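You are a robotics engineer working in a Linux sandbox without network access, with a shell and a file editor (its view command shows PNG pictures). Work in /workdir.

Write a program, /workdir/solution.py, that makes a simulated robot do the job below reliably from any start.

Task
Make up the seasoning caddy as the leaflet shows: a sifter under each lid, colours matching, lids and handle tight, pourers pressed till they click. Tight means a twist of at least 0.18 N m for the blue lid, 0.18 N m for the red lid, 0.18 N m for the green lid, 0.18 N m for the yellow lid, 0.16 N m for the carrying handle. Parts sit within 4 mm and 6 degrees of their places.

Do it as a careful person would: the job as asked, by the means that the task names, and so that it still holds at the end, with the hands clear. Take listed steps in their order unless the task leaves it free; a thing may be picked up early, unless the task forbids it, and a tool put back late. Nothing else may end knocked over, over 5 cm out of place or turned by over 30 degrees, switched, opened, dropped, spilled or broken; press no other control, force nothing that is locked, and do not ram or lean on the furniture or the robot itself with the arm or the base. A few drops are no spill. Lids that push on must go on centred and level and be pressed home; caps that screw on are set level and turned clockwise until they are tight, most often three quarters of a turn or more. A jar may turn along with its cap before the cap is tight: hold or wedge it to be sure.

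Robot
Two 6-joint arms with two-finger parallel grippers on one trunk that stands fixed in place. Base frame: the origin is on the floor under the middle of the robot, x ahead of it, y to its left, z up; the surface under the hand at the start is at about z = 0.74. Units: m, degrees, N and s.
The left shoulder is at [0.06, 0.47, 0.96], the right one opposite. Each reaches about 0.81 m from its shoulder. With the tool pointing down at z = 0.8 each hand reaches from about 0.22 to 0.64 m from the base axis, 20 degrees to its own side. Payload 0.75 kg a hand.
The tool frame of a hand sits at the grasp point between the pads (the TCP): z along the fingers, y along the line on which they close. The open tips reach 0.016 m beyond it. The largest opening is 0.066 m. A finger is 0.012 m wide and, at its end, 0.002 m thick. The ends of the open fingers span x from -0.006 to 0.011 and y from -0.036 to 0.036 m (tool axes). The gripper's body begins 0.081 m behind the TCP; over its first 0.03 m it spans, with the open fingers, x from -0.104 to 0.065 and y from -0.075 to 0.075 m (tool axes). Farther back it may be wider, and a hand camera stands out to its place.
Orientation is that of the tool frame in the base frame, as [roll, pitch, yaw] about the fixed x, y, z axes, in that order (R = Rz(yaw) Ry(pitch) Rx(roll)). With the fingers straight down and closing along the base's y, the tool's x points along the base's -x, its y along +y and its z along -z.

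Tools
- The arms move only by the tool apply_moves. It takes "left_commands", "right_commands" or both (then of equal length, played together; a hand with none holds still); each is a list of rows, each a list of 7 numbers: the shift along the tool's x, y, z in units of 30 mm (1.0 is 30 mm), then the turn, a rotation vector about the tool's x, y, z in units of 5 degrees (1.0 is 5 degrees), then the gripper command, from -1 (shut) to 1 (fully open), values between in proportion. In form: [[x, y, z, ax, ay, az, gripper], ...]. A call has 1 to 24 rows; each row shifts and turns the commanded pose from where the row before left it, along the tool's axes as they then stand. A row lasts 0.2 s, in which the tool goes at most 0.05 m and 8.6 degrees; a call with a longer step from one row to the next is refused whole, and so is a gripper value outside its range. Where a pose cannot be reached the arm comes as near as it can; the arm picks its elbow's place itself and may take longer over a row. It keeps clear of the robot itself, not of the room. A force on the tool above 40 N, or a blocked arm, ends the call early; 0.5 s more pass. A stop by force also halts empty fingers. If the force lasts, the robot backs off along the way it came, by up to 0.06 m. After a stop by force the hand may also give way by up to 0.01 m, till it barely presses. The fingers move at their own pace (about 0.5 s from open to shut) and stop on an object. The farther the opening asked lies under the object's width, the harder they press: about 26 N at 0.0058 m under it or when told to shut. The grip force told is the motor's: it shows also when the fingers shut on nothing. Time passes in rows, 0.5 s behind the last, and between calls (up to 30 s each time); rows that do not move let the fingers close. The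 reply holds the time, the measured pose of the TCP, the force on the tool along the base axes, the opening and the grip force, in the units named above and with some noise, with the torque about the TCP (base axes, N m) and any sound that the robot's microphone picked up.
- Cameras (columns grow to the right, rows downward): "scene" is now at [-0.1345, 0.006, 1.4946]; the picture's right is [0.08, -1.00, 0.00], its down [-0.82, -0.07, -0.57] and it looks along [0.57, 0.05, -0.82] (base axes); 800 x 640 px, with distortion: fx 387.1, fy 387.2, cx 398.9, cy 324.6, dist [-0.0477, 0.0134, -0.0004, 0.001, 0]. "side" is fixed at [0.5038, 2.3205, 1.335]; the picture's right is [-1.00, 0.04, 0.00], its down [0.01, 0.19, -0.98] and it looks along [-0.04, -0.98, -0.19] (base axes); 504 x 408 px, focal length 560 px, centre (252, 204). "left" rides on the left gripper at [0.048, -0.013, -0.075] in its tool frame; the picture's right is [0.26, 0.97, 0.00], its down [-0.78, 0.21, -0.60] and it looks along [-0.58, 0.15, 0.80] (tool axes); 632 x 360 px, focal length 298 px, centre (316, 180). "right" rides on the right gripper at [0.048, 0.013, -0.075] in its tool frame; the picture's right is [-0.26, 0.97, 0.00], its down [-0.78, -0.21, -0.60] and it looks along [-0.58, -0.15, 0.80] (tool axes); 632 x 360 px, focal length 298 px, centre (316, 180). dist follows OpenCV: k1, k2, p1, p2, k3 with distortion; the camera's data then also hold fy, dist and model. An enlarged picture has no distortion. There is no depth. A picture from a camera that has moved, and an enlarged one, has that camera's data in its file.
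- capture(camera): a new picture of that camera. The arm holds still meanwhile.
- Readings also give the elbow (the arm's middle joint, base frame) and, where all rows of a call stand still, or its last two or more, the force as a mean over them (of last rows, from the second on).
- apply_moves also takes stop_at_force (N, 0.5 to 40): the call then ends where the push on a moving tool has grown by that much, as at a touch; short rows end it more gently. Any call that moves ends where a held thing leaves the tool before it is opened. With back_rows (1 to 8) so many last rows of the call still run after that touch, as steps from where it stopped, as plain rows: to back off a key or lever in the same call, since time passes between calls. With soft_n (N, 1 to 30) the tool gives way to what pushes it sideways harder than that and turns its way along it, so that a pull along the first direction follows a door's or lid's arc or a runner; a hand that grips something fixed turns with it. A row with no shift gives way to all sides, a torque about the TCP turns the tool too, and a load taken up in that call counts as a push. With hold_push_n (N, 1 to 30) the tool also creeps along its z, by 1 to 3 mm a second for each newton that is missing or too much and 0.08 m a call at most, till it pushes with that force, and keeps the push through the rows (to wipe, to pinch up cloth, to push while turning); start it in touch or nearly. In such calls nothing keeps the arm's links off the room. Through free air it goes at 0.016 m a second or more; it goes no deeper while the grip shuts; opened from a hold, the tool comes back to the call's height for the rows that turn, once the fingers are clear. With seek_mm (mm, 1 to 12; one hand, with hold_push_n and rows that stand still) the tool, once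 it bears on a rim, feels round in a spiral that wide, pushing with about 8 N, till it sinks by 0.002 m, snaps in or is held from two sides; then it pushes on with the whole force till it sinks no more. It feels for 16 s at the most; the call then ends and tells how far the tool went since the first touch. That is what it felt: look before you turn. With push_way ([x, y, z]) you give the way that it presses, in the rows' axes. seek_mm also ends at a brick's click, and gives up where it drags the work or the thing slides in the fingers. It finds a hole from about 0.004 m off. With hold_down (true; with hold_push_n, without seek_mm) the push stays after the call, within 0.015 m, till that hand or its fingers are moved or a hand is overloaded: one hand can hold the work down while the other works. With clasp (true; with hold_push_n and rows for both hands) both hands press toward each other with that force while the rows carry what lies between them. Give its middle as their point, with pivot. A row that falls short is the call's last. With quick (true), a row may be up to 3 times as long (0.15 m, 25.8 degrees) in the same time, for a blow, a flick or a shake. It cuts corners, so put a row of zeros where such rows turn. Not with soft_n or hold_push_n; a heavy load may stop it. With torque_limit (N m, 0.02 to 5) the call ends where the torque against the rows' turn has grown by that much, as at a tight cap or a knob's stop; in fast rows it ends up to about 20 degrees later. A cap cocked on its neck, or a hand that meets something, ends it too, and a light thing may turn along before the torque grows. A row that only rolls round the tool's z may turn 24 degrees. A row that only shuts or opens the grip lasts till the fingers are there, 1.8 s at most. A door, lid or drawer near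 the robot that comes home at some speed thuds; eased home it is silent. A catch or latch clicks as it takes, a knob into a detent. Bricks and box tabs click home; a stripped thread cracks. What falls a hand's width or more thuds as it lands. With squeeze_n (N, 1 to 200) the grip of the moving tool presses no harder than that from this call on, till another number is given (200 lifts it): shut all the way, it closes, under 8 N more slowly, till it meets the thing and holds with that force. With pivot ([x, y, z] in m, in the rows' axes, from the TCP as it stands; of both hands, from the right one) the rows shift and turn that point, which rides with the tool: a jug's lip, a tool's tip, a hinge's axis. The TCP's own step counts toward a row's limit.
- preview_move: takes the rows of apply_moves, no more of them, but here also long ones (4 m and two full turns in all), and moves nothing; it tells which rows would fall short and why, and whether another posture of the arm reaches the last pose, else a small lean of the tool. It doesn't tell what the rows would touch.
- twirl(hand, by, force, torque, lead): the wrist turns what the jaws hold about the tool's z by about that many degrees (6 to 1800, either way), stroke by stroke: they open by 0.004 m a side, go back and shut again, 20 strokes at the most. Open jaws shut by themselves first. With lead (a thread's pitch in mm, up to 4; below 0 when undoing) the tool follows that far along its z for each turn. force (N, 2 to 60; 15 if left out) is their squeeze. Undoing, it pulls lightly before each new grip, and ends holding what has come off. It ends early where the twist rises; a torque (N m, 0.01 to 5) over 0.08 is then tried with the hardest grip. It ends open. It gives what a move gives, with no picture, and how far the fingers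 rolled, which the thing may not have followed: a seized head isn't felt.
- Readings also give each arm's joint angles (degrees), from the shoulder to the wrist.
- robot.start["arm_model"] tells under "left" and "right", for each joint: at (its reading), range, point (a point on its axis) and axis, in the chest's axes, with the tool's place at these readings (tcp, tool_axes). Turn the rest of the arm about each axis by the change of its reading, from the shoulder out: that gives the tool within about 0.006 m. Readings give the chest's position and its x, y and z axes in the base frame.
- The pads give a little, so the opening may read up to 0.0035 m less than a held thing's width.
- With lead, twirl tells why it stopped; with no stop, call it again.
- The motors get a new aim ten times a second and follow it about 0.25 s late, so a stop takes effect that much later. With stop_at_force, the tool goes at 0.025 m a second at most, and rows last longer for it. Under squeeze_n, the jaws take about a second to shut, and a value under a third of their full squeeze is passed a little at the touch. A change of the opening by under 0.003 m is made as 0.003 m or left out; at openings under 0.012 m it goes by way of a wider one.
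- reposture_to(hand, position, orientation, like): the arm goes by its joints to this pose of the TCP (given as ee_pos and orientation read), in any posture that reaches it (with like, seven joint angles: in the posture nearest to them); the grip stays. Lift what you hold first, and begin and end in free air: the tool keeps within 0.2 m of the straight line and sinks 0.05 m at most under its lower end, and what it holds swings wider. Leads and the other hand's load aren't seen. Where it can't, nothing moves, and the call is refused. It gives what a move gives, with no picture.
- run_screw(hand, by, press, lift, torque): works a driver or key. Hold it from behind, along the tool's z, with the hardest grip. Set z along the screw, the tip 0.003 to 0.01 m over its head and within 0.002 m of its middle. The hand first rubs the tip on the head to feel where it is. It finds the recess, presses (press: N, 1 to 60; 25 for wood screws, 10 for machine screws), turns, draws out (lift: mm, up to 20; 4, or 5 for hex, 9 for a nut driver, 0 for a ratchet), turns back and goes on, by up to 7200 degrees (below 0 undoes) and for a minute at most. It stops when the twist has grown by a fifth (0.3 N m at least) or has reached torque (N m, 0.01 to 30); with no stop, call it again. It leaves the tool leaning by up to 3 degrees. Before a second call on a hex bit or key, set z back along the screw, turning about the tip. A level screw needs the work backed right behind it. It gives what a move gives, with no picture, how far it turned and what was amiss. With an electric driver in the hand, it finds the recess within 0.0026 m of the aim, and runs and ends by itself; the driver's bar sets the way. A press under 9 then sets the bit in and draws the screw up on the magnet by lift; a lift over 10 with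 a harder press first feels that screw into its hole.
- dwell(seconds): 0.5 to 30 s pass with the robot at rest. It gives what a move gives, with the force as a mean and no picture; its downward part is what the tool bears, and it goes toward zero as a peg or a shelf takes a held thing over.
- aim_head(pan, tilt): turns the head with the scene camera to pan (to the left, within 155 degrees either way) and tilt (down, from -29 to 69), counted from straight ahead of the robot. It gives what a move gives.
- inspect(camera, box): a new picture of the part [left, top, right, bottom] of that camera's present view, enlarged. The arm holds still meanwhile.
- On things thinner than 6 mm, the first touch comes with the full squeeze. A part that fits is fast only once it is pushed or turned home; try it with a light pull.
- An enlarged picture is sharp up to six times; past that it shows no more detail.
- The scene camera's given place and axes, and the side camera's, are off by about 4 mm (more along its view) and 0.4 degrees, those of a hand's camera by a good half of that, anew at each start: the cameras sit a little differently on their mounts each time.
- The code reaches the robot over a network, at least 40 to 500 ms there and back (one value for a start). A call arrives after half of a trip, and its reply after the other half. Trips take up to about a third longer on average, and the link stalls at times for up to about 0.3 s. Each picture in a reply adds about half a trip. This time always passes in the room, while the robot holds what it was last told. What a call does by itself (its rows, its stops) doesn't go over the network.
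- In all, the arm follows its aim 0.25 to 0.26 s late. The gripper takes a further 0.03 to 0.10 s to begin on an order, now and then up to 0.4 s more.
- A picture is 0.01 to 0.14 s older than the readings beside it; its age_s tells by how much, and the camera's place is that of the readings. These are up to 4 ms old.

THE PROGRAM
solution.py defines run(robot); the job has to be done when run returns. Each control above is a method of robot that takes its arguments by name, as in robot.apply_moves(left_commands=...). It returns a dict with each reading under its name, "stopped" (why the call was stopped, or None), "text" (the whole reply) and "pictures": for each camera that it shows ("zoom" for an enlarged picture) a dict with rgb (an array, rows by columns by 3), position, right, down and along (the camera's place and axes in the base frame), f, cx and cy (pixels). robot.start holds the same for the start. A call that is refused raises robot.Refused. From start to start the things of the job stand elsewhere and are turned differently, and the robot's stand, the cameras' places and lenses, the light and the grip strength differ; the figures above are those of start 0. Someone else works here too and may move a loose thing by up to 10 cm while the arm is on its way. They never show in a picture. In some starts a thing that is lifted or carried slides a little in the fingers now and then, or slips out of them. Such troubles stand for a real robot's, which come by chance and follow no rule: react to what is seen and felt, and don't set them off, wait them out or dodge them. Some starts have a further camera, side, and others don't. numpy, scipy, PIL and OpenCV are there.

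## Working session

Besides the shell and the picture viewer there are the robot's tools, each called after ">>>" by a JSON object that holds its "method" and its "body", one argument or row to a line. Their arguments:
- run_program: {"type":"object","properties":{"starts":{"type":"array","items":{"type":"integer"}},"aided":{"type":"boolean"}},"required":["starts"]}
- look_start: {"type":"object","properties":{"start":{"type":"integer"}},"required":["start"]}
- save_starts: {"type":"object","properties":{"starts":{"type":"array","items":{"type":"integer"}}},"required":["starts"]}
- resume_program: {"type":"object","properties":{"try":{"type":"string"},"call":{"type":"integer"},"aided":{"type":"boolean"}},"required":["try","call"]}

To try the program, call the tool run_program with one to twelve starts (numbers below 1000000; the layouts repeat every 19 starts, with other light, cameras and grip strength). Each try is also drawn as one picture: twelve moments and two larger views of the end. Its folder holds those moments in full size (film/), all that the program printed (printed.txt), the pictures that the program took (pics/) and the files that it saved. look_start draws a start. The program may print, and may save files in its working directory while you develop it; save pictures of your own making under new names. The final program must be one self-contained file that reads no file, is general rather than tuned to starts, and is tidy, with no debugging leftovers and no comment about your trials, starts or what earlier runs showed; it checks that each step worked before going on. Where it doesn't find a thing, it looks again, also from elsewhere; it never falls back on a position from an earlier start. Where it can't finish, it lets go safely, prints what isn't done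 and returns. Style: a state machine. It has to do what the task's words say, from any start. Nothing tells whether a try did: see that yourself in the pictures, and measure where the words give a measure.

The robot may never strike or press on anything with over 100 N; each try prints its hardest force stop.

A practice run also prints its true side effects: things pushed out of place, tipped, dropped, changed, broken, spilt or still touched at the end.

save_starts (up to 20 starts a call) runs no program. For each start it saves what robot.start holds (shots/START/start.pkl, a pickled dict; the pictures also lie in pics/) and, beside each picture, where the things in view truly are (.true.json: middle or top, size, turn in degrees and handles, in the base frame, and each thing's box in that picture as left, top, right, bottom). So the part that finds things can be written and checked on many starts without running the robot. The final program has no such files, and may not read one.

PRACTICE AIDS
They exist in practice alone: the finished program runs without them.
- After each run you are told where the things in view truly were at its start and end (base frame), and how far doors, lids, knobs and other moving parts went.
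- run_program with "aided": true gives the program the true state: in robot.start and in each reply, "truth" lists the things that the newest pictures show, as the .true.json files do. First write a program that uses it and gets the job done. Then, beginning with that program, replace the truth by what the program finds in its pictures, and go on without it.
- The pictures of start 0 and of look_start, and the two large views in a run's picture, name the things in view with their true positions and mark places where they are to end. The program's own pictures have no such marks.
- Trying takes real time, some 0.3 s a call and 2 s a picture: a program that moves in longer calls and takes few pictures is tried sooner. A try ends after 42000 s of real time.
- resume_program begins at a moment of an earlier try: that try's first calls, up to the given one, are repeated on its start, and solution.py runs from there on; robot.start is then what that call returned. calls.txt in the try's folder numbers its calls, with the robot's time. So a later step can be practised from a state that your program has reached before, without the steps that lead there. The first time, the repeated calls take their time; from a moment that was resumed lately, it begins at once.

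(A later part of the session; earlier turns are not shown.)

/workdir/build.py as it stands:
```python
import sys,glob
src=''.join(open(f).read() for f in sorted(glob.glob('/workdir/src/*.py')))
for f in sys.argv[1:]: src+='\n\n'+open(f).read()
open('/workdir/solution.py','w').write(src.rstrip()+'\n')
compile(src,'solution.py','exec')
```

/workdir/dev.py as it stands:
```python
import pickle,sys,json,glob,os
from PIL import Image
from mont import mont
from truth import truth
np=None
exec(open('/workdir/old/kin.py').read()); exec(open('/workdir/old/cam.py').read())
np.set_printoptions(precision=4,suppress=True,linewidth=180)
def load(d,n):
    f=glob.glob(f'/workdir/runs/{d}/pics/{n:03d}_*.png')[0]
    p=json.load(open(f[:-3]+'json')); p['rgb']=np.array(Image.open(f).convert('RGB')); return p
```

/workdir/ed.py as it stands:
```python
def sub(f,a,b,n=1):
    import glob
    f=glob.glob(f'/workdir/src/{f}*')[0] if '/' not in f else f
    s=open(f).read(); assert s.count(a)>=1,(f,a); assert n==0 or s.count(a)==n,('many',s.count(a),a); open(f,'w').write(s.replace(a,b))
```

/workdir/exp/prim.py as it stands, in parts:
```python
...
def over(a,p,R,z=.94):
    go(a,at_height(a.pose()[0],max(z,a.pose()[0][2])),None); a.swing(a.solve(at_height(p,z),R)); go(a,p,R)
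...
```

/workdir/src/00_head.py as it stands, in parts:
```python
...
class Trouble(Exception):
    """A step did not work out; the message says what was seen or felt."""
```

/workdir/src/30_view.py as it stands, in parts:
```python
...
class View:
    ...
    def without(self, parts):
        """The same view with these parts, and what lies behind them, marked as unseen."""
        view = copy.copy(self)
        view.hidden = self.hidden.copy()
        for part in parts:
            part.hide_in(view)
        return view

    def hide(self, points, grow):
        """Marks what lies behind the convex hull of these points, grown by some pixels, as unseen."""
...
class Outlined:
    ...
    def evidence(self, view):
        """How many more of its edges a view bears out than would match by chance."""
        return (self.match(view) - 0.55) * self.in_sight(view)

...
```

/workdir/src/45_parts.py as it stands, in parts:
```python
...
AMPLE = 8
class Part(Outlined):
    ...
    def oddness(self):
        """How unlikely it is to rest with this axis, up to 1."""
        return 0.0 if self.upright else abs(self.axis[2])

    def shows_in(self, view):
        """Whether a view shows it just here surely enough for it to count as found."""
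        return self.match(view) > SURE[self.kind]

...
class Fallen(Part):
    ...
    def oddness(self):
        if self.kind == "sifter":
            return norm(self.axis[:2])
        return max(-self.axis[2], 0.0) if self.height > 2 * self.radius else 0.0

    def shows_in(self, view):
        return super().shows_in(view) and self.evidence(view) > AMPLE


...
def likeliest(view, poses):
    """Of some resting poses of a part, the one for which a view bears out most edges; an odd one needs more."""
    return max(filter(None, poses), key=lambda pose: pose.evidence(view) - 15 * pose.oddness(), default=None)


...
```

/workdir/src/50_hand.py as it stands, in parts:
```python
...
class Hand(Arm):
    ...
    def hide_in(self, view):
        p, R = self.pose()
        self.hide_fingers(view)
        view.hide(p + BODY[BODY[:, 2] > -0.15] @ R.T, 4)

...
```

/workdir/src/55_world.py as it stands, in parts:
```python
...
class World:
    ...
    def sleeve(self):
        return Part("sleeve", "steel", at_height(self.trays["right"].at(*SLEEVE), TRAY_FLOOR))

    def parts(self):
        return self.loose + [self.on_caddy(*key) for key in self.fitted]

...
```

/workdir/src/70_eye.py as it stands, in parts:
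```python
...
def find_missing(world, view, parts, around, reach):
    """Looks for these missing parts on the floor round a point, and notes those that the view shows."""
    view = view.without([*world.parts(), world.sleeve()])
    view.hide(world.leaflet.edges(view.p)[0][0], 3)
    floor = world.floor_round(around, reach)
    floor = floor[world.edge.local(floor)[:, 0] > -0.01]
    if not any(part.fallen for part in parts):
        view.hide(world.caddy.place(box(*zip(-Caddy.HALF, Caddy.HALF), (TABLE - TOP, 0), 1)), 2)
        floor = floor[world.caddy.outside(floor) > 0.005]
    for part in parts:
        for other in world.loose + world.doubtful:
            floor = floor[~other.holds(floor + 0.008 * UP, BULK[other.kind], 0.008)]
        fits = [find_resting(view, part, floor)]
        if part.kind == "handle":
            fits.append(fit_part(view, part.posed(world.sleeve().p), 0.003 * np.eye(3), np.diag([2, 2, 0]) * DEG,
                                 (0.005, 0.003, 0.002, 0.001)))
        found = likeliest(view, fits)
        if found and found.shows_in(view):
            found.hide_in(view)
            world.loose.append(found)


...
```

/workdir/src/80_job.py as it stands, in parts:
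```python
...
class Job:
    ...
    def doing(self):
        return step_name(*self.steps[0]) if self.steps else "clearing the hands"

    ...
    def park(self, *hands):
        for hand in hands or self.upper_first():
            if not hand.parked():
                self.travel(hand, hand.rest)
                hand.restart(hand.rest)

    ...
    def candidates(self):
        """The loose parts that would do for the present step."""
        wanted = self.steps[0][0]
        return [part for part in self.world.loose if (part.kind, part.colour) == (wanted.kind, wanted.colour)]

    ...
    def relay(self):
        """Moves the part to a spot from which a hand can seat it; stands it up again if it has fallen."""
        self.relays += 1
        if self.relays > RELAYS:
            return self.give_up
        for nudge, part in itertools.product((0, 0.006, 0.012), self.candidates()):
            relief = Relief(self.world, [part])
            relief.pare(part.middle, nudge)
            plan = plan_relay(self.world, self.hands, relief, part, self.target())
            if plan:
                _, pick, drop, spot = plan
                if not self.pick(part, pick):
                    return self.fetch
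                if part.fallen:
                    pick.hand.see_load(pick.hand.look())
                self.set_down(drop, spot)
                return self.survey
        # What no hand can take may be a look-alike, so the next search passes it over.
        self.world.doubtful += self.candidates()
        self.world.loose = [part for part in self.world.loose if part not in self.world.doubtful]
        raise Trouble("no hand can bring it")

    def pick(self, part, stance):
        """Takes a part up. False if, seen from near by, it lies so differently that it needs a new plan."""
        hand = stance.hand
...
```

```bash
cd /workdir && cat src/55_world* && cat dr.py && cat t86.py
```

```text
# ---------------------------------------------------------------- the table as last seen

SPICES = ("blue", "red", "green", "yellow")
SAUCES = ("black", "orange")
# Each part with its site on the caddy, in the leaflet's order.
ASSEMBLY = ([(Part("jar", c), c) for c in SPICES] + [(Part("sifter", "white"), c) for c in SPICES]
            + [(Part("lid", c), c) for c in SPICES] + [(Part("cruet", c), c) for c in SAUCES]
            + [(Part("pourer", c), c) for c in SAUCES]
            + [(Part("holder", "steel"), "steel"), (Part("handle", "wood"), "stud")])
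# The height of a part's foot over the wells' floors where it enters its seat, rests in it, and is home.
Seat = namedtuple("Seat", "entry rest home")
SEATS = {
    "jar": Seat(WELL_DEPTH, 0.0, 0.0),
    "cruet": Seat(WELL_DEPTH, 0.0, 0.0),
    "holder": Seat(WELL_DEPTH, 0.0, 0.0),
    "sifter": Seat(0.070, 0.064, 0.064),
    "lid": Seat(0.074, 0.060, 0.0536),
    "pourer": Seat(0.104, 0.0965, 0.0956),
    "handle": Seat(0.030, 0.020, 0.015),
}
SLEEVE = (0.097, 0.069)
# The plate that the arms stand on.
PLATE_FRONT, PLATE_TOP = 0.19, 0.836


def step_name(part, site):
    return f"sifter on the {site} jar" if part.kind == "sifter" else str(part)


class World:
    """What stands on the table: the boards, the loose parts, and the parts on the caddy."""

    def __init__(self, caddy):
        self.caddy = caddy
        self.leaflet = self.edge = None
        self.trays = {}
        self.loose, self.doubtful = [], []
        self.fitted = {}

    @property
    def missing(self):
        """The parts whose place is not known."""
        wanted, found = (Counter((part.kind, part.colour) for part in parts)
                         for parts in ([part for part, _ in ASSEMBLY], self.parts()))
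        return [Part(*key) for key in (wanted - found).elements()]

    def fit(self, part, site):
        self.fitted[part.kind, site] = part.into(self.caddy.p, self.caddy.R)

    def on_caddy(self, kind, site):
        return self.fitted[kind, site].out_of(self.caddy.p, self.caddy.R)

    def stack(self, site):
        """The parts at a site, from the lowest up."""
        return [self.on_caddy(kind, at) for kind, at in self.fitted if at == site]

    def align(self, site, point):
        """Notes that the parts at a site stand on the upright line through a point."""
        for part in self.stack(site):
            self.fit(part.posed(at_height(point, part.p[2])), site)

    def seat(self, part, site, height):
        """A part upright over its seat, with its foot at this height over the wells' floors."""
        point, under = self.caddy.site(site, height), [other for other in self.stack(site) if other.kind != part.kind]
        return part.posed(at_height(under[0].p, point[2]) if under else point)

    def sleeve(self):
        return Part("sleeve", "steel", at_height(self.trays["right"].at(*SLEEVE), TRAY_FLOOR))

    def parts(self):
        return self.loose + [self.on_caddy(*key) for key in self.fitted]

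    def before(self, part, eye):
        """The parts beside this one that lie nearer to an eye."""
        beside = [other for other in self.parts() if norm((other.middle - part.middle)[:2]) > 0.015]
        return [other for other in beside if norm(other.middle - eye) < norm(part.middle - eye)]

    def floor(self, points):
        """The points of the table, a tray or the caddy's top that lie straight under these."""
        points = np.array(points, float)
        points[..., 2] = TABLE
        for board, z in [*((tray, TRAY_FLOOR) for tray in self.trays.values()), (self.caddy, TOP)]:
            points[board.outside(points) < 0, 2] = z
        return points

    def floor_round(self, point, reach):
        return self.floor(level_grid(point[:2] - reach, point[:2] + reach, TABLE, 0.003).reshape(-1, 3))


def disc(size):
    y, x = np.ogrid[-size:size + 1, -size:size + 1]
    return np.uint8(x * x + y * y <= size * size + 1)


class Relief:
    """The heights of all that stands on the table, on a grid; and the stances found among them so far."""

    CELL, LOW = 0.002, np.array([0.0, -0.9])
    GRID = level_grid(LOW, (1.0, 0.9), TABLE, CELL)

    def __init__(self, world, without=(), caddy=True):
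        heights = np.where(self.GRID[..., 0] < PLATE_FRONT, PLATE_TOP, TABLE).astype(np.float32)
        self.trays = list(world.trays.values())
        for tray in self.trays:
            outside = tray.outside(self.GRID)
            heights[outside < 0] = Tray.LEVEL
            heights[outside < -RIM - 0.001] = TRAY_FLOOR
        behind, aside = np.moveaxis(world.leaflet.local(self.GRID)[..., :2], -1, 0)
        slope = np.minimum((behind + 0.006) / LEAFLET_SLOPE[0], Leaflet.LENGTH) * LEAFLET_SLOPE[2]
        heights = np.maximum(heights, np.float32(TABLE + slope * (np.abs(aside) < Leaflet.WIDTH / 2 + 0.005)))
        parts = [world.sleeve()] + [part for part in world.loose if part not in without]
        if caddy:
            heights[world.caddy.outside(self.GRID) < 0] = TOP
            parts += [world.on_caddy(*key) for key in world.fitted if key not in without]
            parts.append(Part("stud", "steel", world.caddy.site("stud", WELL_DEPTH)))
        slices = [np.vstack(pair) for part in parts for pair in itertools.pairwise(part.rings(0.006, 24))]
        layer = np.zeros_like(heights)
        for points in sorted(slices, key=lambda points: points[:, 2].max()):
            hull = cv2.convexHull(np.int32(np.rint((points[:, 1::-1] - self.LOW[::-1]) / self.CELL)))
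            cv2.fillConvexPoly(layer, hull, points[:, 2].max())
        self.grown = {0: np.maximum(heights, layer)}
        self.stances = {}

    def pare(self, point, depth):
        """Pares the things round a point by this depth, so that fingers may be planned to nudge them aside."""
        pared = cv2.erode(self.grown[0], disc(round(depth / self.CELL)))
        self.grown = {0: np.where(norm((self.GRID - point)[..., :2]) < 0.07, pared, self.grown[0])}
        self.stances = {}

    def cells(self, points):
        index = np.rint((points[..., :2] - self.LOW) / self.CELL).astype(int)
        return tuple(np.clip(index[..., k], 0, self.GRID.shape[k] - 1) for k in (0, 1))

    def under(self, points, margin):
        """The height of the tallest thing within a margin of each point, seen from above."""
        size = round(margin / self.CELL)
        if size not in self.grown:
            self.grown[size] = cv2.dilate(self.grown[0], disc(size))
        return self.grown[size][self.cells(points)]

    def clears(self, points, margin, above=0.001):
        return bool(np.all(points[..., 2] > self.under(points, margin) + above))

    def past_rim(self, point, points):
        """How far the low ones among these points reach past the middle of a tray's rim, seen from a point."""
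        low = points[points[:, 2] < Tray.LEVEL + 0.002]
        return max(np.max((tray.outside(low) + RIM / 2) * -np.sign(tray.outside(point)), initial=-1.0)
                   for tray in self.trays)

    def bare_room(self, height):
        """For each cell, how far off the nearest thing higher than this is; below zero inside one."""
        bare = np.uint8(self.grown[0] <= height)
        outside, inside = (cv2.distanceTransform(cells, cv2.DIST_L2, 5) for cells in (bare, 1 - bare))
        return self.CELL * (outside - inside)
import sys,re,glob
for d in sorted(glob.glob(f'runs/{sys.argv[1]}*')):
    print('==',d); line=''
    for l in open(d+'/dev.log'):
        n=l.split()[0][1:]
        if 'DROP' in l: line+=n+' '
        elif 'LANDED' in l: m=re.search(r'\[([-\d., ]+)\] (\S+)$',l.strip()); c=[float(x) for x in m[1].split(',')]; line+='L(%.0f %.0f %.0f t%s) '%(*[1e3*x for x in c],m[2])
        elif 'found Fallen' in l: line+='F '
        elif 'set down' in l: line+='>'+('lying' if 'lying' in l else 'up')+' '
        elif 'TROUBLE' in l and 'on purpose' not in l:
            t=l.strip().split('TROUBLE ')[1].split(); s='!'+t[0]+':'+' '.join(t[-4:])
            line+=('" ' if line.rstrip('" ').endswith(s) else s+' ')
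        elif 'DONE' in l or 'GAVEUP' in l:
            name=l.split('DONE ' if 'DONE' in l else 'GAVEUP ')[1].split(' failures')[0].strip().replace('sifter on the','sifter')
            if 'GAVEUP' in l or '!' in line or 'F ' in line or len(sys.argv)>2: print(('ok  ' if 'DONE' in l else 'FAIL'),name,line[:330])
            line=''
from dv import *
def thaw(run,ck):
    job=unpickle(f'{run}/ck_{ck}.pkl'); w=fresh(job.world); P=lambda p:(Fallen if p.fallen else Part)(p.kind,p.colour,p.p,p.axis)
    w.loose=[P(p) for p in job.world.loose]; hands=[]
    for h in job.hands:
        H=Hand.__new__(Hand); H.__dict__.update(h.__dict__); H.held=h.held and P(h.held); H.grasp=h.grasp and Grasp(*h.grasp); hands.append(H)
    return job,w,hands
if __name__=='__main__':
  for run,ck,to in (('057_start14',958,None),('057_start9',1262,(.58748,.26,.744))):
    job,w,hands=thaw(run,ck); H=hands[0]; part,site=job.steps[0]; r=Relief(w)
    tgt=Part(part.kind,part.colour,to) if to else w.seat(Part(part.kind,part.colour),site,0)
    print(run,H.pose()[0],H.q/DEG,H.grasp,H.carried().axis,H.held.fallen)
    for st in stances(H,r,tgt,H.grasp,.03)[:2]:
        end=raised(H,st.q,st.p[2]+.035); print(' to',st.p,st.q/DEG,st.cost,plan_route(H,r,H.q,end,H.width) is not None)
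        for z in np.arange(min(H.pose()[0][2],st.p[2]+.035),1.1,.025):
            a,b=raised(H,H.q,z),raised(H,end,z)
            if a is None or b is None: print('  z %.3f'%z,a is None,b is None); continue
            seg=lambda a,b,m,ab:(all(r.clears(H.points(q,H.width),m,ab) for q in np.linspace(a,b,20)[1:-1]),round(max(np.arccos(H.carried(H.pose(q)).axis[2]) for q in np.linspace(a,b,20))/DEG))
            print('  z %.3f'%z,seg(H.q,a,.002,0),seg(a,b,.016,.015),seg(b,end,.002,0))
```

```bash
cd /workdir && grep -h "found Fallen" runs/*/dev.log | head -5; grep -h "found Fallen" runs/06[2-5]*/dev.log | grep -v sifter | awk '{print}' | cut -c1-170 | sort -k4 | head -90
```

```text
[150 307s]   found Fallen red jar [391.25 281.78 757.44] match 0.64 ev 12 TRUE-est [-4.3 -3.8  5.6] tilt 90/90
[223 448s]   found Fallen green jar [468.59 207.06 763.7 ] match 0.71 ev 14 TRUE-est [ 0.4 -5.1 -0.7] tilt 90/91
[1010 1564s]   found Fallen blue lid [323.99 -41.96 765.34] match 0.83 ev 33 TRUE-est [ 0.  -4.  -1.3] tilt 90/89
[1029 1673s]   found Fallen blue lid [325.29 -41.91 762.85] match 0.77 ev 19 TRUE-est [-1.3 -4.1  1.1] tilt 90/90
[1052 1764s]   found Fallen blue lid [323.9  -41.95 765.49] match 0.83 ev 33 TRUE-est [ 0.1 -4.  -1.5] tilt 90/90
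[1798 5135s]   found Fallen black cruet [219.81 102.19 786.07] match 0.75 ev 31 TRUE-est [ 6.2  5.8 -0.1] tilt 113/111
[1358 2867s]   found Fallen black cruet [436.51 293.09 762.14] match 0.70 ev 27 TRUE-est [ 0.5 -5.1  3.9] tilt 90/88
[1447 3569s]   found Fallen black cruet [471.62 383.95 761.82] match 0.81 ev 47 TRUE-est [-7.6 -1.9  4.2] tilt 90/90
[1572 4055s]   found Fallen black pourer [ 442.79 -208.81  759.06] match 0.71 ev 12 
[122 306s]   found Fallen blue jar [263.47   4.13 780.91] match 0.84 ev 44 TRUE-est [4.5 6.9 4.1] tilt 72/71
[116 244s]   found Fallen blue jar [271.97  48.16 781.26] match 0.80 ev 37 TRUE-est [-7.   0.8  3.7] tilt 69/68
[96 205s]   found Fallen blue jar [322.68 207.94 762.52] match 0.89 ev 58 TRUE-est [-4.7  0.1  0.5] tilt 90/90
[214 494s]   found Fallen blue jar [378.87 187.19 758.2 ] match 0.81 ev 40 TRUE-est [-1.9 -5.2  9.8] tilt 81/81
[163 363s]   found Fallen blue jar [380.84 187.79 755.54] match 0.81 ev 40 TRUE-est [-3.8 -5.8 12.5] tilt 81/81
[112 224s]   found Fallen blue jar [381.96 188.15 753.98] match 0.82 ev 41 TRUE-est [-5.  -6.1 14. ] tilt 81/81
[141 327s]   found Fallen blue jar [438.37 223.78 762.49] match 0.84 ev 50 TRUE-est [ 2.6 -8.8  0.5] tilt 90/90
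[112 218s]   found Fallen blue jar [532.07  34.22 784.76] match 0.80 ev 41 TRUE-est [-3.1  3.8  2.2] tilt 91/91
[893 2209s]   found Fallen blue lid [330.1  -97.85 763.92] match 0.83 ev 19 TRUE-est [-1.1 -4.2  0.1] tilt 90/89
[404 886s]   found Fallen green jar [408.48  59.94 796.04] match 0.65 ev 14 TRUE-est [ 0.5 -3.9  5. ] tilt 0/0
[266 564s]   found Fallen green jar [412.43  32.02 794.06] match 0.68 ev 13 TRUE-est [ 2.6 -0.  -9.1] tilt 70/72
[356 946s]   found Fallen green jar [421.39  -7.18 787.61] match 0.74 ev 33 TRUE-est [ 9.6  8.2 -2.6] tilt 70/70
[353 878s]   found Fallen green jar [490.92 291.54 777.85] match 0.84 ev 44 TRUE-est [ -1.9 -10.5   5.2] tilt 12/12
[1218 3346s]   found Fallen green lid [537.76 -96.97 766.32] match 0.87 ev 37 TRUE-est [-2.8 -5.  -0.3] tilt 33/32
[2456 6909s]   found Fallen handle [337.99 -16.11 758.73] match 0.61 ev 8 
[2372 6995s]   found Fallen handle [389.84 143.   756.87] match 0.64 ev 9 
[2435 7218s]   found Fallen handle [411.83 115.19 759.65] match 0.70 ev 25 
[2252 6465s]   found Fallen handle [411.95 115.24 759.44] match 0.67 ev 21 
[2303 6688s]   found Fallen handle [412.08 115.72 758.89] match 0.65 ev 14 
[2476 6959s]   found Fallen handle [443.98   1.23 778.24] match 0.52 ev -4 
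[2421 6744s]   found Fallen handle [444.     1.23 778.21] match 0.53 ev -4 
[2361 6498s]   found Fallen handle [444.3    1.26 777.85] match 0.53 ev -4 
[2166 6302s]   found Fallen holder [428.18 146.94 792.67] match 0.68 ev 11 TRUE-est [  8.8 -15.9 -11.7] tilt 90/60
[1878 4619s]   found Fallen holder [435.25 132.72 779.9 ] match 0.80 ev 17 TRUE-est [-7.3  0.3  1.1] tilt 90/86
[1954 5667s]   found Fallen holder [466.22 121.46 781.29] match 0.79 ev 17 TRUE-est [-3.2  2.5 -0.3] tilt 90/86
[2204 6136s]   found Fallen holder [497.18 217.26 760.07] match 0.72 ev 14 TRUE-est [13.8  9.7 -1.1] tilt 90/90
[1886 5803s]   found Fallen holder [499.04 279.22 767.16] match 0.69 ev 15 TRUE-est [15.  10.8 -8.2] tilt 90/67
[1997 4926s]   found Fallen holder [506.54 383.75 771.41] match 0.77 ev 17 TRUE-est [-7.5 -1.8  3.6] tilt 180/69
[1797 5199s]   found Fallen holder [609.77 356.27 757.15] match 0.80 ev 15 TRUE-est [-5.8  2.7  1.8] tilt 90/89
[2105 5863s]   found Fallen holder [618.95 330.51 757.14] match 0.84 ev 36 
[2133 6138s]   found Fallen holder [726.12 574.09 754.45] match 0.72 ev 10 
[1856 4545s]   found Fallen holder [729.34 678.33 755.06] match 0.63 ev 8 
[1973 5618s]   found Fallen orange cruet [376.46 474.05 761.66] match 0.78 ev 40 TRUE-est [5.5 7.  0.3] tilt 89/86
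[1144 2350s]   found Fallen orange cruet [497.5   84.71 816.04] match 0.64 ev 14 TRUE-est [  5.5   2.3 -11. ] tilt 40/38
[1525 3732s]   found Fallen orange cruet [507.13 190.52 763.17] match 0.70 ev 16 TRUE-est [-10.1  -1.5   6.8] tilt 81/80
[1832 5136s]   found Fallen orange cruet [512.86 502.83 769.84] match 0.78 ev 38 
[1309 2904s]   found Fallen orange cruet [579.97 271.17 767.54] match 0.77 ev 42 TRUE-est [-1.   3.8 -1.5] tilt 90/90
[1892 5369s]   found Fallen orange cruet [695.57 387.18 757.67] match 0.67 ev 23 TRUE-est [-0.6  8.8  4.3] tilt 90/90
[1950 5424s]   found Fallen orange pourer [473.52  81.78 781.29] match 0.76 ev 23 
[1976 5521s]   found Fallen orange pourer [474.22  81.93 780.51] match 0.76 ev 23 
[219 571s]   found Fallen red jar [316.93 -18.65 783.83] match 0.66 ev 18 TRUE-est [5.1 6.6 5.2] tilt 90/89
[230 540s]   found Fallen red jar [521.96 411.04 767.18] match 0.68 ev 19 TRUE-est [ 4.  -9.  -0.2] tilt 90/91
[257 651s]   found Fallen red jar [523.7  413.13 764.  ] match 0.70 ev 26 TRUE-est [  2.3 -11.1   3. ] tilt 90/90
[201 407s]   found Fallen red jar [528.31 241.69 762.07] match 0.75 ev 31 TRUE-est [-6.3  1.3  4.9] tilt 90/90
[1257 3626s]   found Fallen red lid [390.6   -2.28 761.81] match 0.77 ev 34 TRUE-est [-11.6  -6.7  -2.8] tilt 159/160
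[268 589s]   found Fallen yellow jar [489.45  38.23 782.46] match 0.68 ev 20 TRUE-est [-6.4  0.8  2.5] tilt 69/68
[477 1230s]   found Fallen yellow jar [548.35 344.3  766.05] match 0.71 ev 23 TRUE-est [ 1.6 -9.3  1. ] tilt 90/92
[329 673s]   found Fallen yellow jar [569.18 245.73 764.72] match 0.80 ev 42 TRUE-est [-4.2  3.3  2.3] tilt 90/91
[1294 3461s]   found Fallen yellow lid [ 505.74 -205.22  761.51] match 0.85 ev 34 TRUE-est [-1.7  0.2 -3.5] tilt 18/18
[1562 4366s]   found Fallen yellow lid [ 532.35 -232.34  758.3 ] match 0.84 ev 46 
[1257 2984s]   found Fallen yellow lid [ 605.37 -184.84  766.69] match 0.93 ev 26 TRUE-est [-3.4 -6.2  1.3] tilt 90/89
[1316 3563s]   found Fallen yellow lid [490.8  -15.21 760.64] match 0.86 ev 35 TRUE-est [-1.8 -4.8 -0.6] tilt 24/23
[1360 3344s]   found Fallen yellow lid [513.4    2.2  792.45] match 0.60 ev 6 TRUE-est [-1.4 -0.2 -3.5] tilt 90/49
[1597 4249s]   found Fallen yellow lid [532.05 -99.74 765.15] match 0.88 ev 38 TRUE-est [ 4.9  1.7 -1.1] tilt 90/90
[1611 5412s]   found Fallen yellow lid [576.81  94.44 766.09] match 0.73 ev 21 
```

```bash
cd /workdir && grep -n "def plan_lookouts" -A28 src/60_plan.py; cat exp/drops.py exp/drops2.py; ls runs/065_start3 | head -20; ls runs/065_start3/pics | wc -l
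```

```text
271:def plan_lookouts(world, hand, aside):
272-    """Spots all over a hand's half of the table, each with joint readings from which its camera sees it aslant.
273-
274-    As far as the arm allows, the line of sight is turned by the angle aside from the way to the spot.
275-    """
276-    relief, (lens, axes) = Relief(world), hand.mount()
277-    for y, x in itertools.product(-hand.side * np.array([0.0, 0.2, 0.4, 0.6]), (0.32, 0.56)):
278-        spot = np.array([x, y + world.caddy.p[1] / 2, TABLE])
279-        for way, tilt in itertools.product(aside + np.array([0, -40, 40, -80, 80, -120, 120]) * DEG, (10 * DEG, 0)):
280-            R = hand_axes(bearing(spot - hand.shoulder) + way, tilt)
281-            q = hand.solve(spot - 0.34 * R @ axes @ unit([0, -0.15, 1]) - R @ lens, R, margin=5 * DEG)
282-            if q is not None and relief.clears(hand.points(q, OPEN), 0.03, 0.03):
283-                yield spot, q
284-                break
285-
286-
287-def plan_route(hand, relief, start, end, opening, others):
288-    """Joint readings to pass, up, across and down, clear of things and of the other hand's points; or None."""
289-    tree = cKDTree(others)
290-
291-    def gap(points):
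292-        return tree.query(points, distance_upper_bound=0.05)[0].min()
293-
294-    def passable(a, b, margin, above, least_gap, tilt):
295-        count = int(max(norm(hand.pose(a)[0] - hand.pose(b)[0]) / 0.012, np.abs(a - b).max() / (5 * DEG))) + 2
296-        for q in np.linspace(a, b, count)[1:-1]:
297-            points = hand.points(q, opening)
298-            if not relief.clears(points, margin, above) or gap(points) < least_gap:
299-                return False
VERBOSE=False
RNG=np.random.default_rng(int(os.getcwd().split('start')[-1]) if 'runs' in os.getcwd() else 0)
DROPPED=set(); KINDS=('jar','sifter','lid','cruet','pourer','holder','handle')
def drop_on_the_way(job,share):
    hand=job.carrier(); entry=SEATS[hand.held.kind].entry
    options=stances(hand,Relief(job.world),job.target(),hand.grasp,0.03)
    if not options: return
    stance=min(options,key=lambda s:s.cost+0.2*norm(s.q-hand.q))
    q=hand.solve(*job.over_seat(hand,stance.R,entry+0.016),stance.q)
    route=q is not None and plan_route(hand,Relief(job.world),hand.q,q,hand.width,job.other(hand).points(job.other(hand).q,OPEN))
    if not route: return
    qs=[q for a,b in itertools.pairwise(route) for q in joint_steps(a,b)]
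    k=int(share*len(qs)); qs=qs[:k+3]; kind=hand.held.kind
    before=[np.array(t['centre']) for t in job.robot.capture(camera='scene')['truth'] if kind in t['name']]
    log('DROP',hand.held,'row',k,'of',len(qs),'foot',hand.carried(hand.pose(qs[min(k+1,len(qs)-1)])).p*1e3)
    hand.send([q+hand.lead(q) for q in qs],[0 if j<k else hand.width+.008 for j in range(len(qs))]); hand.grip(0.0)
    for t in job.robot.capture(camera='scene')['truth']:
        if kind in t['name'] and all(norm(t['centre']-b)>.002 for b in before): log('LANDED',t['name'],t['centre'],t['tilt'])
    raise Trouble('dropped on purpose')
_place0=Job.place
def place(job):
    if job.doing() not in DROPPED and job.steps[0][0].kind in KINDS:
        DROPPED.add(job.doing()); drop_on_the_way(job,RNG.uniform(.1,1))
    return _place0(job)
Job.place=place
def screw(job):
    part,site=job.steps[0]; return job.step_done
Job.screw=screw
def press(job): return job.step_done
Job.press=press
def give_up(job):
    part,site=job.steps[0]; log('GAVEUP',job.doing()); print('GAVE UP',job.doing())
    if any(h.held for h in job.hands): return None
    job.steps=[s for s in job.steps if s is not job.steps[0] and not(s[1]==site and part.kind in('jar','cruet'))]; job.searches,job.relays,job.shaken,job.world.doubtful=0,0,False,[]
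    return job.survey
Job.give_up=give_up
def step_done(job):
    log('DONE' if any(job.steps[0] is a for a in ASSEMBLY) else 'RECHECKED',job.doing(),'failures',job.failures[job.doing()]); job.steps.pop(0); job.searches,job.relays,job.shaken,job.world.doubtful=0,0,False,[]
    for hand in job.hands: hand.mishaps, hand.heard_click = [], False
    return job.survey
Job.step_done=step_done
_down0=Job.set_down
def set_down(job,stance,part):
    log('  set down',part,'lying' if part.fallen else 'up','ang %.0f'%(stance.grasp.angle/DEG),part.p*1e3); _down0(job,stance,part)
    job.robot.capture(camera='scene'); log('     then',true_off(part))
Job.set_down=set_down
_miss0=find_missing
def find_missing(world,view,parts,around,reach):
    n=len(world.loose); _miss0(world,view,parts,around,reach)
    for f in world.loose[n:]:
        if JOB[0].world: log('  found',type(f).__name__,f,f.middle*1e3,'match %.2f ev %.0f'%(f.match(view),f.evidence(view)),true_off(f)); f.fallen and shot('found',view,f)
def run(robot):
    sys.stdout=open(os.devnull,'w'); job=begin(robot); drive(job,job.set_up)
COUNT=Counter()
def place(job):
    kind=job.steps[0][0].kind
    if COUNT[job.doing()]<{'sifter':2,'lid':1}.get(kind,0):
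        COUNT[job.doing()]+=1; drop_on_the_way(job,RNG.uniform(.3,1))
    return _place0(job)
Job.place=place
def run(robot):
    sys.stdout=open(os.devnull,'w'); job=begin(robot); only(job,'jar','sifter','lid'); job.steps=[s for s in ASSEMBLY if s[0].kind in('jar','sifter','lid')]; drive(job,job.set_up)
calls.txt
ck_1001.pkl
ck_101.pkl
ck_1011.pkl
ck_1019.pkl
ck_1027.pkl
ck_1030.pkl
ck_1032.pkl
ck_1042.pkl
ck_1048.pkl
ck_1056.pkl
ck_1059.pkl
ck_1061.pkl
ck_1071.pkl
ck_1077.pkl
ck_1085.pkl
ck_1088.pkl
ck_109.pkl
ck_1090.pkl
ck_1100.pkl
910
```

```bash
cd /workdir && grep -h -A4 "found Fallen sifter \[\s*\(6[5-9]\|7\)" runs/065*/dev.log | cut -c1-150 | head -90; grep -n "def plan_relay" -B32 -A42 src/60_plan.py
```

```text
[483 1059s]   found Fallen sifter [759.28 723.47 752.72] match 0.75 ev 27 
[483 1059s] checkpoint fetch sifter on the green jar 249MB
[483 1059s] checkpoint relay sifter on the green jar 249MB
[483 1059s] TROUBLE relay sifter on the green jar no hand can bring it
[483 1059s] checkpoint recover sifter on the green jar 249MB
--
[625 1467s]   found Fallen sifter [759.45 723.4  752.52] match 0.74 ev 25 
[625 1467s] checkpoint fetch sifter on the green jar 255MB
[628 1511s]   seated green jar l20 [ 0.63 -0.47 -0.27] [-0.14  0.1 ] plain 0.65 TRUE-est [-2.8 -5.6  0.3] tilt 0/0
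[628 1511s] RECHECKED green jar failures 0
[634 1520s]   caddy scene True [-0.49 -0.36 -0.09] [432.16 105.43  -6.45]
--
[654 1588s]   found Fallen sifter [759.58 723.59 752.41] match 0.76 ev 28 
[654 1588s] checkpoint fetch sifter on the green jar 255MB
[654 1588s] checkpoint relay sifter on the green jar 255MB
[654 1588s] TROUBLE relay sifter on the green jar no hand can bring it
[654 1588s] checkpoint recover sifter on the green jar 255MB
--
[677 1686s]   found Fallen sifter [760.08 724.04 752.01] match 0.75 ev 27 
[677 1686s] checkpoint fetch sifter on the green jar 255MB
[677 1686s] checkpoint relay sifter on the green jar 255MB
[677 1686s] TROUBLE relay sifter on the green jar no hand can bring it
[677 1686s] checkpoint recover sifter on the green jar 255MB
--
[700 1782s]   found Fallen sifter [760.06 725.05 751.57] match 0.74 ev 26 
[700 1782s] checkpoint fetch sifter on the green jar 255MB
[700 1782s] checkpoint relay sifter on the green jar 255MB
[700 1782s] TROUBLE relay sifter on the green jar no hand can bring it
[700 1782s] checkpoint recover sifter on the green jar 255MB
--
[723 1876s]   found Fallen sifter [760.11 724.13 751.53] match 0.73 ev 24 
[723 1876s] checkpoint fetch sifter on the green jar 255MB
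[723 1876s] checkpoint relay sifter on the green jar 255MB
[723 1876s] TROUBLE relay sifter on the green jar no hand can bring it
[723 1876s] checkpoint recover sifter on the green jar 255MB
--
[746 1976s]   found Fallen sifter [759.46 723.79 752.42] match 0.74 ev 25 
[746 1976s] checkpoint fetch sifter on the green jar 255MB
[746 1976s] checkpoint relay sifter on the green jar 255MB
[746 1976s] TROUBLE relay sifter on the green jar no hand can bring it
[746 1976s] checkpoint recover sifter on the green jar 255MB
--
[769 2052s]   found Fallen sifter [760.12 724.29 751.89] match 0.74 ev 25 
[769 2052s] checkpoint fetch sifter on the green jar 255MB
[769 2052s] checkpoint relay sifter on the green jar 255MB
[769 2052s] TROUBLE relay sifter on the green jar no hand can bring it
[769 2052s] checkpoint recover sifter on the green jar 255MB
--
[777 2078s]   found Fallen sifter [759.16 723.22 752.75] match 0.76 ev 28 
[777 2078s] checkpoint fetch sifter on the yellow jar 255MB
[777 2078s] checkpoint relay sifter on the yellow jar 255MB
[777 2078s] TROUBLE relay sifter on the yellow jar no hand can bring it
[777 2078s] checkpoint recover sifter on the yellow jar 255MB
--
[850 2348s]   found Fallen sifter [760.11 725.09 751.2 ] match 0.76 ev 28 
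[850 2348s] checkpoint fetch sifter on the yellow jar 256MB
[853 2383s]   seated yellow jar l20 [-1.17  0.21 -0.13] [-0.12  0.05] plain 0.91 TRUE-est [-3.5 -6.3  0.1] tilt 0/0
[853 2383s] RECHECKED yellow jar failures 0
[859 2392s]   caddy scene True [-0.51 -0.61  0.02] [432.18 105.43  -6.46]
--
[879 2448s]   found Fallen sifter [758.99 723.16 752.95] match 0.75 ev 26 
[879 2448s] checkpoint fetch sifter on the yellow jar 256MB
[879 2448s] checkpoint relay sifter on the yellow jar 256MB
[879 2448s] TROUBLE relay sifter on the yellow jar no hand can bring it
[879 2448s] checkpoint recover sifter on the yellow jar 256MB
--
[916 2587s]   found Fallen sifter [759.44 723.91 752.43] match 0.73 ev 24 
[916 2587s] checkpoint fetch sifter on the yellow jar 256MB
[919 2623s]   seated yellow jar l20 [-1.34  0.36  0.33] [-0.32  0.04] plain 0.91 TRUE-est [-2.9 -6.3 -0.3] tilt 0/0
[919 2623s] RECHECKED yellow jar failures 0
[925 2633s]   caddy scene True [-0.31 -0.35 -0.01] [432.12 105.5   -6.46]
--
[957 2720s]   found Fallen sifter [759.11 723.36 752.82] match 0.76 ev 28 
[957 2720s] checkpoint fetch sifter on the yellow jar 256MB
[960 2753s]   seated yellow jar l20 [-1.25  0.21 -0.14] [-0.13 -0.02] plain 0.90 TRUE-est [-3.3 -6.5  0.1] tilt 0/0
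[960 2753s] RECHECKED yellow jar failures 0
[966 2762s]   caddy scene True [-0.45 -0.68 -0.  ] [432.12 105.5   -6.46]
--
[974 2773s]   found Fallen sifter [788.48 722.76 758.01] match 0.72 ev 18 
[974 2773s] checkpoint fetch sifter on the yellow jar 256MB
[977 2808s]   seated yellow jar l20 [-0.81  0.05 -0.8 ] [-0.06 -0.05] plain 0.91 TRUE-est [-3.5 -6.2  0.8] tilt 0/0
[977 2808s] RECHECKED yellow jar failures 0
[983 2817s]   caddy scene True [-0.21 -0.64  0.03] [432.12 105.5   -6.46]
--
[868 2183s]   found Fallen sifter [716.25 510.56 751.11] match 0.72 ev 19 
[868 2183s] checkpoint fetch sifter on the yellow jar 240MB
[871 2227s]   seated yellow jar r20 [-0.22 -0.67  0.14] [-0.27 -0.15] plain 0.80 TRUE-est [ 3.5  1.8 -0.1] tilt 0/0
[871 2227s] RECHECKED yellow jar failures 0
[876 2238s]   caddy scene True [-0.14  0.31  0.04] [389.8   39.26 351.29]
--
128-             for hand in hands for grasp in grasps(grip) for stance in stances(hand, relief, part, grasp, 0.04)[:2]]
129-    return sorted(found, key=lambda stance: stance.cost)
130-
131-
132-def relay_grip(part):
133-    return (RELAY_GRIPS | FALLEN_GRIPS if part.fallen else RELAY_GRIPS)[part.kind]
134-
135-
136-def plan_transfer(hands, relief, part, target, grip):
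137-    """The cost and the pair of stances that best pick a part up and set it down as target; or None."""
138-    best = (np.inf, None, None)
139-    for pick in plan_pick(hands, relief, part, grip):
140-        for place in stances(pick.hand, relief, target, pick.grasp, 0.035)[:4] if pick.cost < best[0] else []:
141-            cost = pick.cost + place.cost + 0.2 * norm(place.q - pick.q)
142-            best = min(best, (cost, pick, place), key=lambda option: option[0])
143-    return best if best[1] else None
144-
145-
146-def free_spots(world, relief, part, toward, axes=()):
147-    """The part set down on bare places, those nearest to a point first; with these axes, or as it usually rests."""
148-    front = world.edge.p[0] + 0.05
149-    floor = world.floor(level_grid((front, -0.5), (0.6, 0.7), TABLE, 0.04).reshape(-1, 3))
150-    floor = floor[floor[:, 2] < TOP]
151-    rooms = {z: relief.bare_room(z + 0.001) for z in (TABLE, TRAY_FLOOR)}
152-    for point in floor[np.argsort(norm(floor - at_height(toward, TABLE)))]:
153-        laid = [part.laid(point, axis) for axis in axes]
154-        for spot in laid or resting_poses(Part(part.kind, part.colour), point, YAWS):
155-            core = np.linspace(spot.p, spot.at(spot.height), 8)
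156-            if rooms[point[2]][relief.cells(core)].min() > part.radius + 0.018 and core[:, 0].min() > front - 0.001:
157-                yield spot
158-
159-
160:def plan_relay(world, hands, relief, part, target):
161-    """The cost and the stances of a transfer to a spot from which a hand can seat the part, and that spot; or None.
162-
163-    A fallen part that cannot be stood up at once is first laid so that it can.
164-    If it is upside down, it may first have to be moved to where there is room for that.
165-    """
166-    grip = relay_grip(part)
167-    givers = [hand for hand in hands if plan_pick([hand], relief, part, grip)]
168-    stages = [((), None), (heading(YAWS), UP), ([-UP], heading(0))]
169-    for axes, then in stages[:1 + part.fallen + (part.axis[2] < -0.7)]:
170-        options = []
171-        for giver in givers:
172-            toward = np.array([0.38, (giver.shoulder[1] + target.p[1]) / 2])
173-            for spot in itertools.islice(free_spots(world, relief, part, toward, axes), 30):
174-                first = plan_transfer([giver], relief, part, spot, grip)
175-                if then is None:
176-                    second = first and plan_transfer(hands, relief, spot, target, GRIPS[part.kind])
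177-                else:
178-                    further = spot.laid(world.floor(spot.mark), then)
179-                    second = first and plan_transfer([giver], relief, spot, further, grip)
180-                if second:
181-                    # Off the trays, there is no rim to stop a laid part from rolling away.
182-                    may_roll = spot.fallen and world.floor(spot.mark)[2] < TRAY_FLOOR
183-                    options.append((first[0] + second[0] + 3 * norm(spot.p - part.p) + 4 * may_roll, *first[1:], spot))
184-        if options:
185-            return min(options, key=lambda option: option[0])
186-    return None
187-
188-
189-def sweeps(hand, relief, part, grasp, step):
190-    """Runs of stances in which a hand turns an upright part clockwise, by a step from each to the next."""
191-    runs = []
192-    for spin in np.arange(0, -4 * np.pi, -step):
193-        last = runs[-1][-1].q if runs and runs[-1] else WRIST_DOWN
194-        stance = stance_at(hand, relief, part, grasp, grasp_axes(part, grasp, spin), 0.025, last)
195-        if stance and runs and (not runs[-1] or np.abs(stance.q - last).max() < 3 * step):
196-            runs[-1].append(stance)
197-        else:
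198-            runs.append([])
199-    return [run for run in runs if len(run) > 1]
200-
201-
202-def swept(run):
```

```bash
cd /workdir && cat > tmp/e.py <<'E'
from ed import sub
sub('70', """    view = view.without([*world.parts(), world.sleeve()])
    view.hide(world.leaflet""", """    view = view.without([*world.parts(), *world.doubtful, world.sleeve()])
    view.hide(world.leaflet""")
sub('70', """        found = likeliest(view, fits)
        if found and found.shows_in(view):
            found.hide_in(view)""", """        found = likeliest(view, fits)
        # A rim or an edge easily passes for a fallen part that rests oddly.
        dubious = found and found.fallen and found.evidence(view) < AMPLE + 10 * found.oddness()
        if found and found.shows_in(view) and not dubious:
            found.hide_in(view)""")
sub('80', """        # What no hand can take may be a look-alike, so the next search passes it over.
        self.world.doubtful += self.candidates()
        self.world.loose = [part for part in self.world.loose if part not in self.world.doubtful]
        raise Trouble("no hand can bring it")
""", """        # What no hand can take may be a look-alike, so the next search passes it over.
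        print(f"{self.doing()}: no hand can bring it")
        self.world.doubtful += self.candidates()
        self.world.loose = [part for part in self.world.loose if part not in self.world.doubtful]
        self.park()
        return self.search
""")
E
PYTHONPATH=. python3 tmp/e.py && python3 build.py && python3 lint.py; python3 dr.py 065; cat exp/full.py; grep -n "def begin" -A30 exp/dev.py
```

```text
unused arg edges eye 639
default never used send openings
== runs/065_start11
ok   sifter red jar 274 L(445 -59 745 t180) !check:sit in its seat 330 L(422 -284 749 t0) 
ok   sifter green jar 387 L(403 -133 749 t0) 418 L(440 -3 759 t62) !check:sit in its seat >lying >lying >up 
ok   sifter yellow jar F !relay:it where it was F !relay:it do not agree " !relay:it where it was F !relay:it do not agree !relay:it where it was F >up 762 L(299 -59 745 t0) 795 L(319 -49 745 t0) 
ok   blue lid 855 L(329 -102 764 t90) !check:sit in its seat F >up >lying >up 
ok   red lid 1023 L(416 -71 758 t163) !relay:it do not agree " >lying >up 
ok   yellow lid 1240 L(602 -191 768 t90) F >lying >up 
== runs/065_start15
ok   sifter blue jar 193 !check:sit in its seat 248 !check:sit in its seat 
FAIL sifter green jar F !relay:hand can bring it F >lying >up 586 L(429 30 771 t0) !check:sit in its seat F !relay:hand can bring it F F !relay:hand can bring it F F !relay:hand can bring it F F !relay:hand can bring it F F !relay:hand can bring it F F !relay:hand can bring it F F !relay:hand can bring it 
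FAIL sifter yellow jar F !relay:hand can bring it F F !relay:it where it was F !relay:it where it was F !relay:hand can bring it F F !relay:hand can bring it F !relay:it where it was F !relay:hand can bring it F !relay:it where it was F !relay:hand can bring it F !relay:hand can bring it 
ok   red lid 1062 L(450 -69 755 t180) !check:sit in its seat >lying >up 
ok   green lid 1201 L(535 -102 766 t33) F >up 
ok   yellow lid 1299 L(489 -20 760 t24) F >up 
== runs/065_start17
ok   sifter blue jar 185 L(327 -53 745 t180) !check:sit in its seat 255 L(418 -307 749 t0) 
ok   sifter red jar 311 L(404 -72 745 t0) 342 L(401 -66 745 t0) !check:sit in its seat 
ok   sifter green jar 419 L(471 -289 749 t180) >lying >lying >lying !relay:it do not agree >lying !relay:it do not agree >up 651 L(454 -138 745 t0) 
FAIL sifter yellow jar >up 731 >lying >up 830 L(509 63 757 t0) !check:sit in its seat F !relay:it where it was F !relay:it where it was F !relay:it where it was F !relay:1.2 mm, not 37.4 F !relay:it where it was F !relay:hand can bring it F F !relay:it where it was 
FAIL blue lid 1043 L(114 -19 151 t180) !check:sit in its seat !search:nowhere to be seen " " " " " " " 
ok   yellow lid 1558 L(537 -98 764 t90) !check:sit in its seat F >lying >up 
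== runs/065_start3
ok   sifter red jar 283 L(401 -3 751 t19) !check:sit in its seat 342 L(399 2 745 t0) L(332 0 745 t180) 
ok   sifter green jar 410 L(366 -107 753 t13) >lying >up >lying !relay:it do not agree >up 590 !check:sit in its seat F >lying >up 
FAIL sifter yellow jar F >lying >up 819 L(394 -31 754 t164) !check:sit in its seat F F >lying !relay:for the left hand F F !relay:it where it was F F !relay:it where it was F F !relay:it where it was F F !relay:it where it was F F !relay:it where it was F F !relay:it where it was F F !relay:it where it was 
ok   red lid 1218 L(379 -9 759 t159) !check:sit in its seat F !relay:it do not agree " >up >lying >up 
== runs/065_start5
ok   sifter blue jar 195 L(307 8 771 t180) !check:sit in its seat 249 L(318 13 779 t29) !check:sit in its seat 
FAIL sifter red jar 332 L(405 -121 745 t180) !relay:0.0 mm, not 37.4 >lying >lying >up 485 L(398 -20 759 t115) F !relay:it where it was F !relay:it where it was F !relay:it where it was F !relay:it where it was F !relay:it where it was F !relay:it where it was F !relay:it where it was 
FAIL sifter green jar F !relay:it where it was F >lying >lying >up 789 F !relay:it where it was F !relay:it do not agree " !relay:it where it was F !relay:0.0 mm, not 37.4 F !relay:it where it was F !relay:0.0 mm, not 37.4 F !relay:it where it was 
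FAIL sifter yellow jar F !relay:it where it was F !relay:it where it was F !relay:it where it was F !relay:it where it was F !relay:it where it was F !relay:it where it was F !relay:it where it was F !relay:it where it was F !relay:it where it was F !relay:it where it was 
ok   yellow lid 1540 !check:sit in its seat F >lying >up 
== runs/065_start8
ok   sifter blue jar 183 L(506 -144 745 t180) 216 L(339 -29 758 t125) !check:sit in its seat 
ok   sifter red jar 302 L(420 -295 749 t180) >lying >up 385 L(409 -96 745 t180) L(335 -45 745 t180) !check:sit in its seat >lying >lying >up 
FAIL sifter yellow jar >lying >up 727 L(496 -63 745 t0) !check:sit in its seat 780 L(547 29 745 t180) !check:sit in its seat F !relay:it where it was F !relay:it where it was F F !relay:it where it was F F !relay:it where it was F F !relay:it where it was F F !relay:it where it was 
ok   yellow lid 1277 L(504 -205 758 t18) F >up 
VERBOSE=False
_turn0=Job.turn
def _turn(self,run,cap,push,feel):
    log('  turn',run[0].hand.name,'tilt %.0f'%(run[0].grasp.angle/DEG),'x%d'%len(run),'open %.0f'%(run[0].opening*1e3),'to go %.1f'%(self.to_go(cap)*1e3),push)
    return _turn0(self,run,cap,push,feel)
Job.turn=_turn
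_ease0=Hand.ease
def _ease(h):
    log('    ease Fz',h.force[2],'twists',np.array(TW)); TW.clear(); _ease0(h)
Hand.ease=_ease
def run(robot):
    job=begin(robot); drive(job,job.set_up)
TW=[]; _twist0=Hand.twist
def _twist(h): TW.append(_twist0(h)); return TW[-1]
Hand.twist=_twist
118:def begin(robot):
119-    job=Job(Proxy(robot)); JOB[0]=job; return job
120-def only(job,*keys): job.steps=[(p,s) for p,s in ASSEMBLY if (p.kind,s) in keys or p.kind in keys]
121-_follow0=Arm.follow
122-def _follow_logged(self,qs,force=(0,0,0),torque=(0,0,0),free=True,**k):
123-    q0,aim0,play=self.q.copy(),self.aim.copy(),self.play.copy()
124-    r=_follow0(self,qs,force,torque,free,**k)
125-    if 'runs' in os.getcwd():
126-        with open('follow.pkl','ab') as f: pickle.dump(dict(n=self.robot.n,hand=self.name,q0=q0,aim0=aim0,play=play,qs=np.array(qs),q=self.q,aim=self.aim,free=free,force=force,held=self.held and self.held.kind,F=self.force,T=self.torque,stop=r),f)
127-    return r
128-Arm.follow=_follow_logged
```

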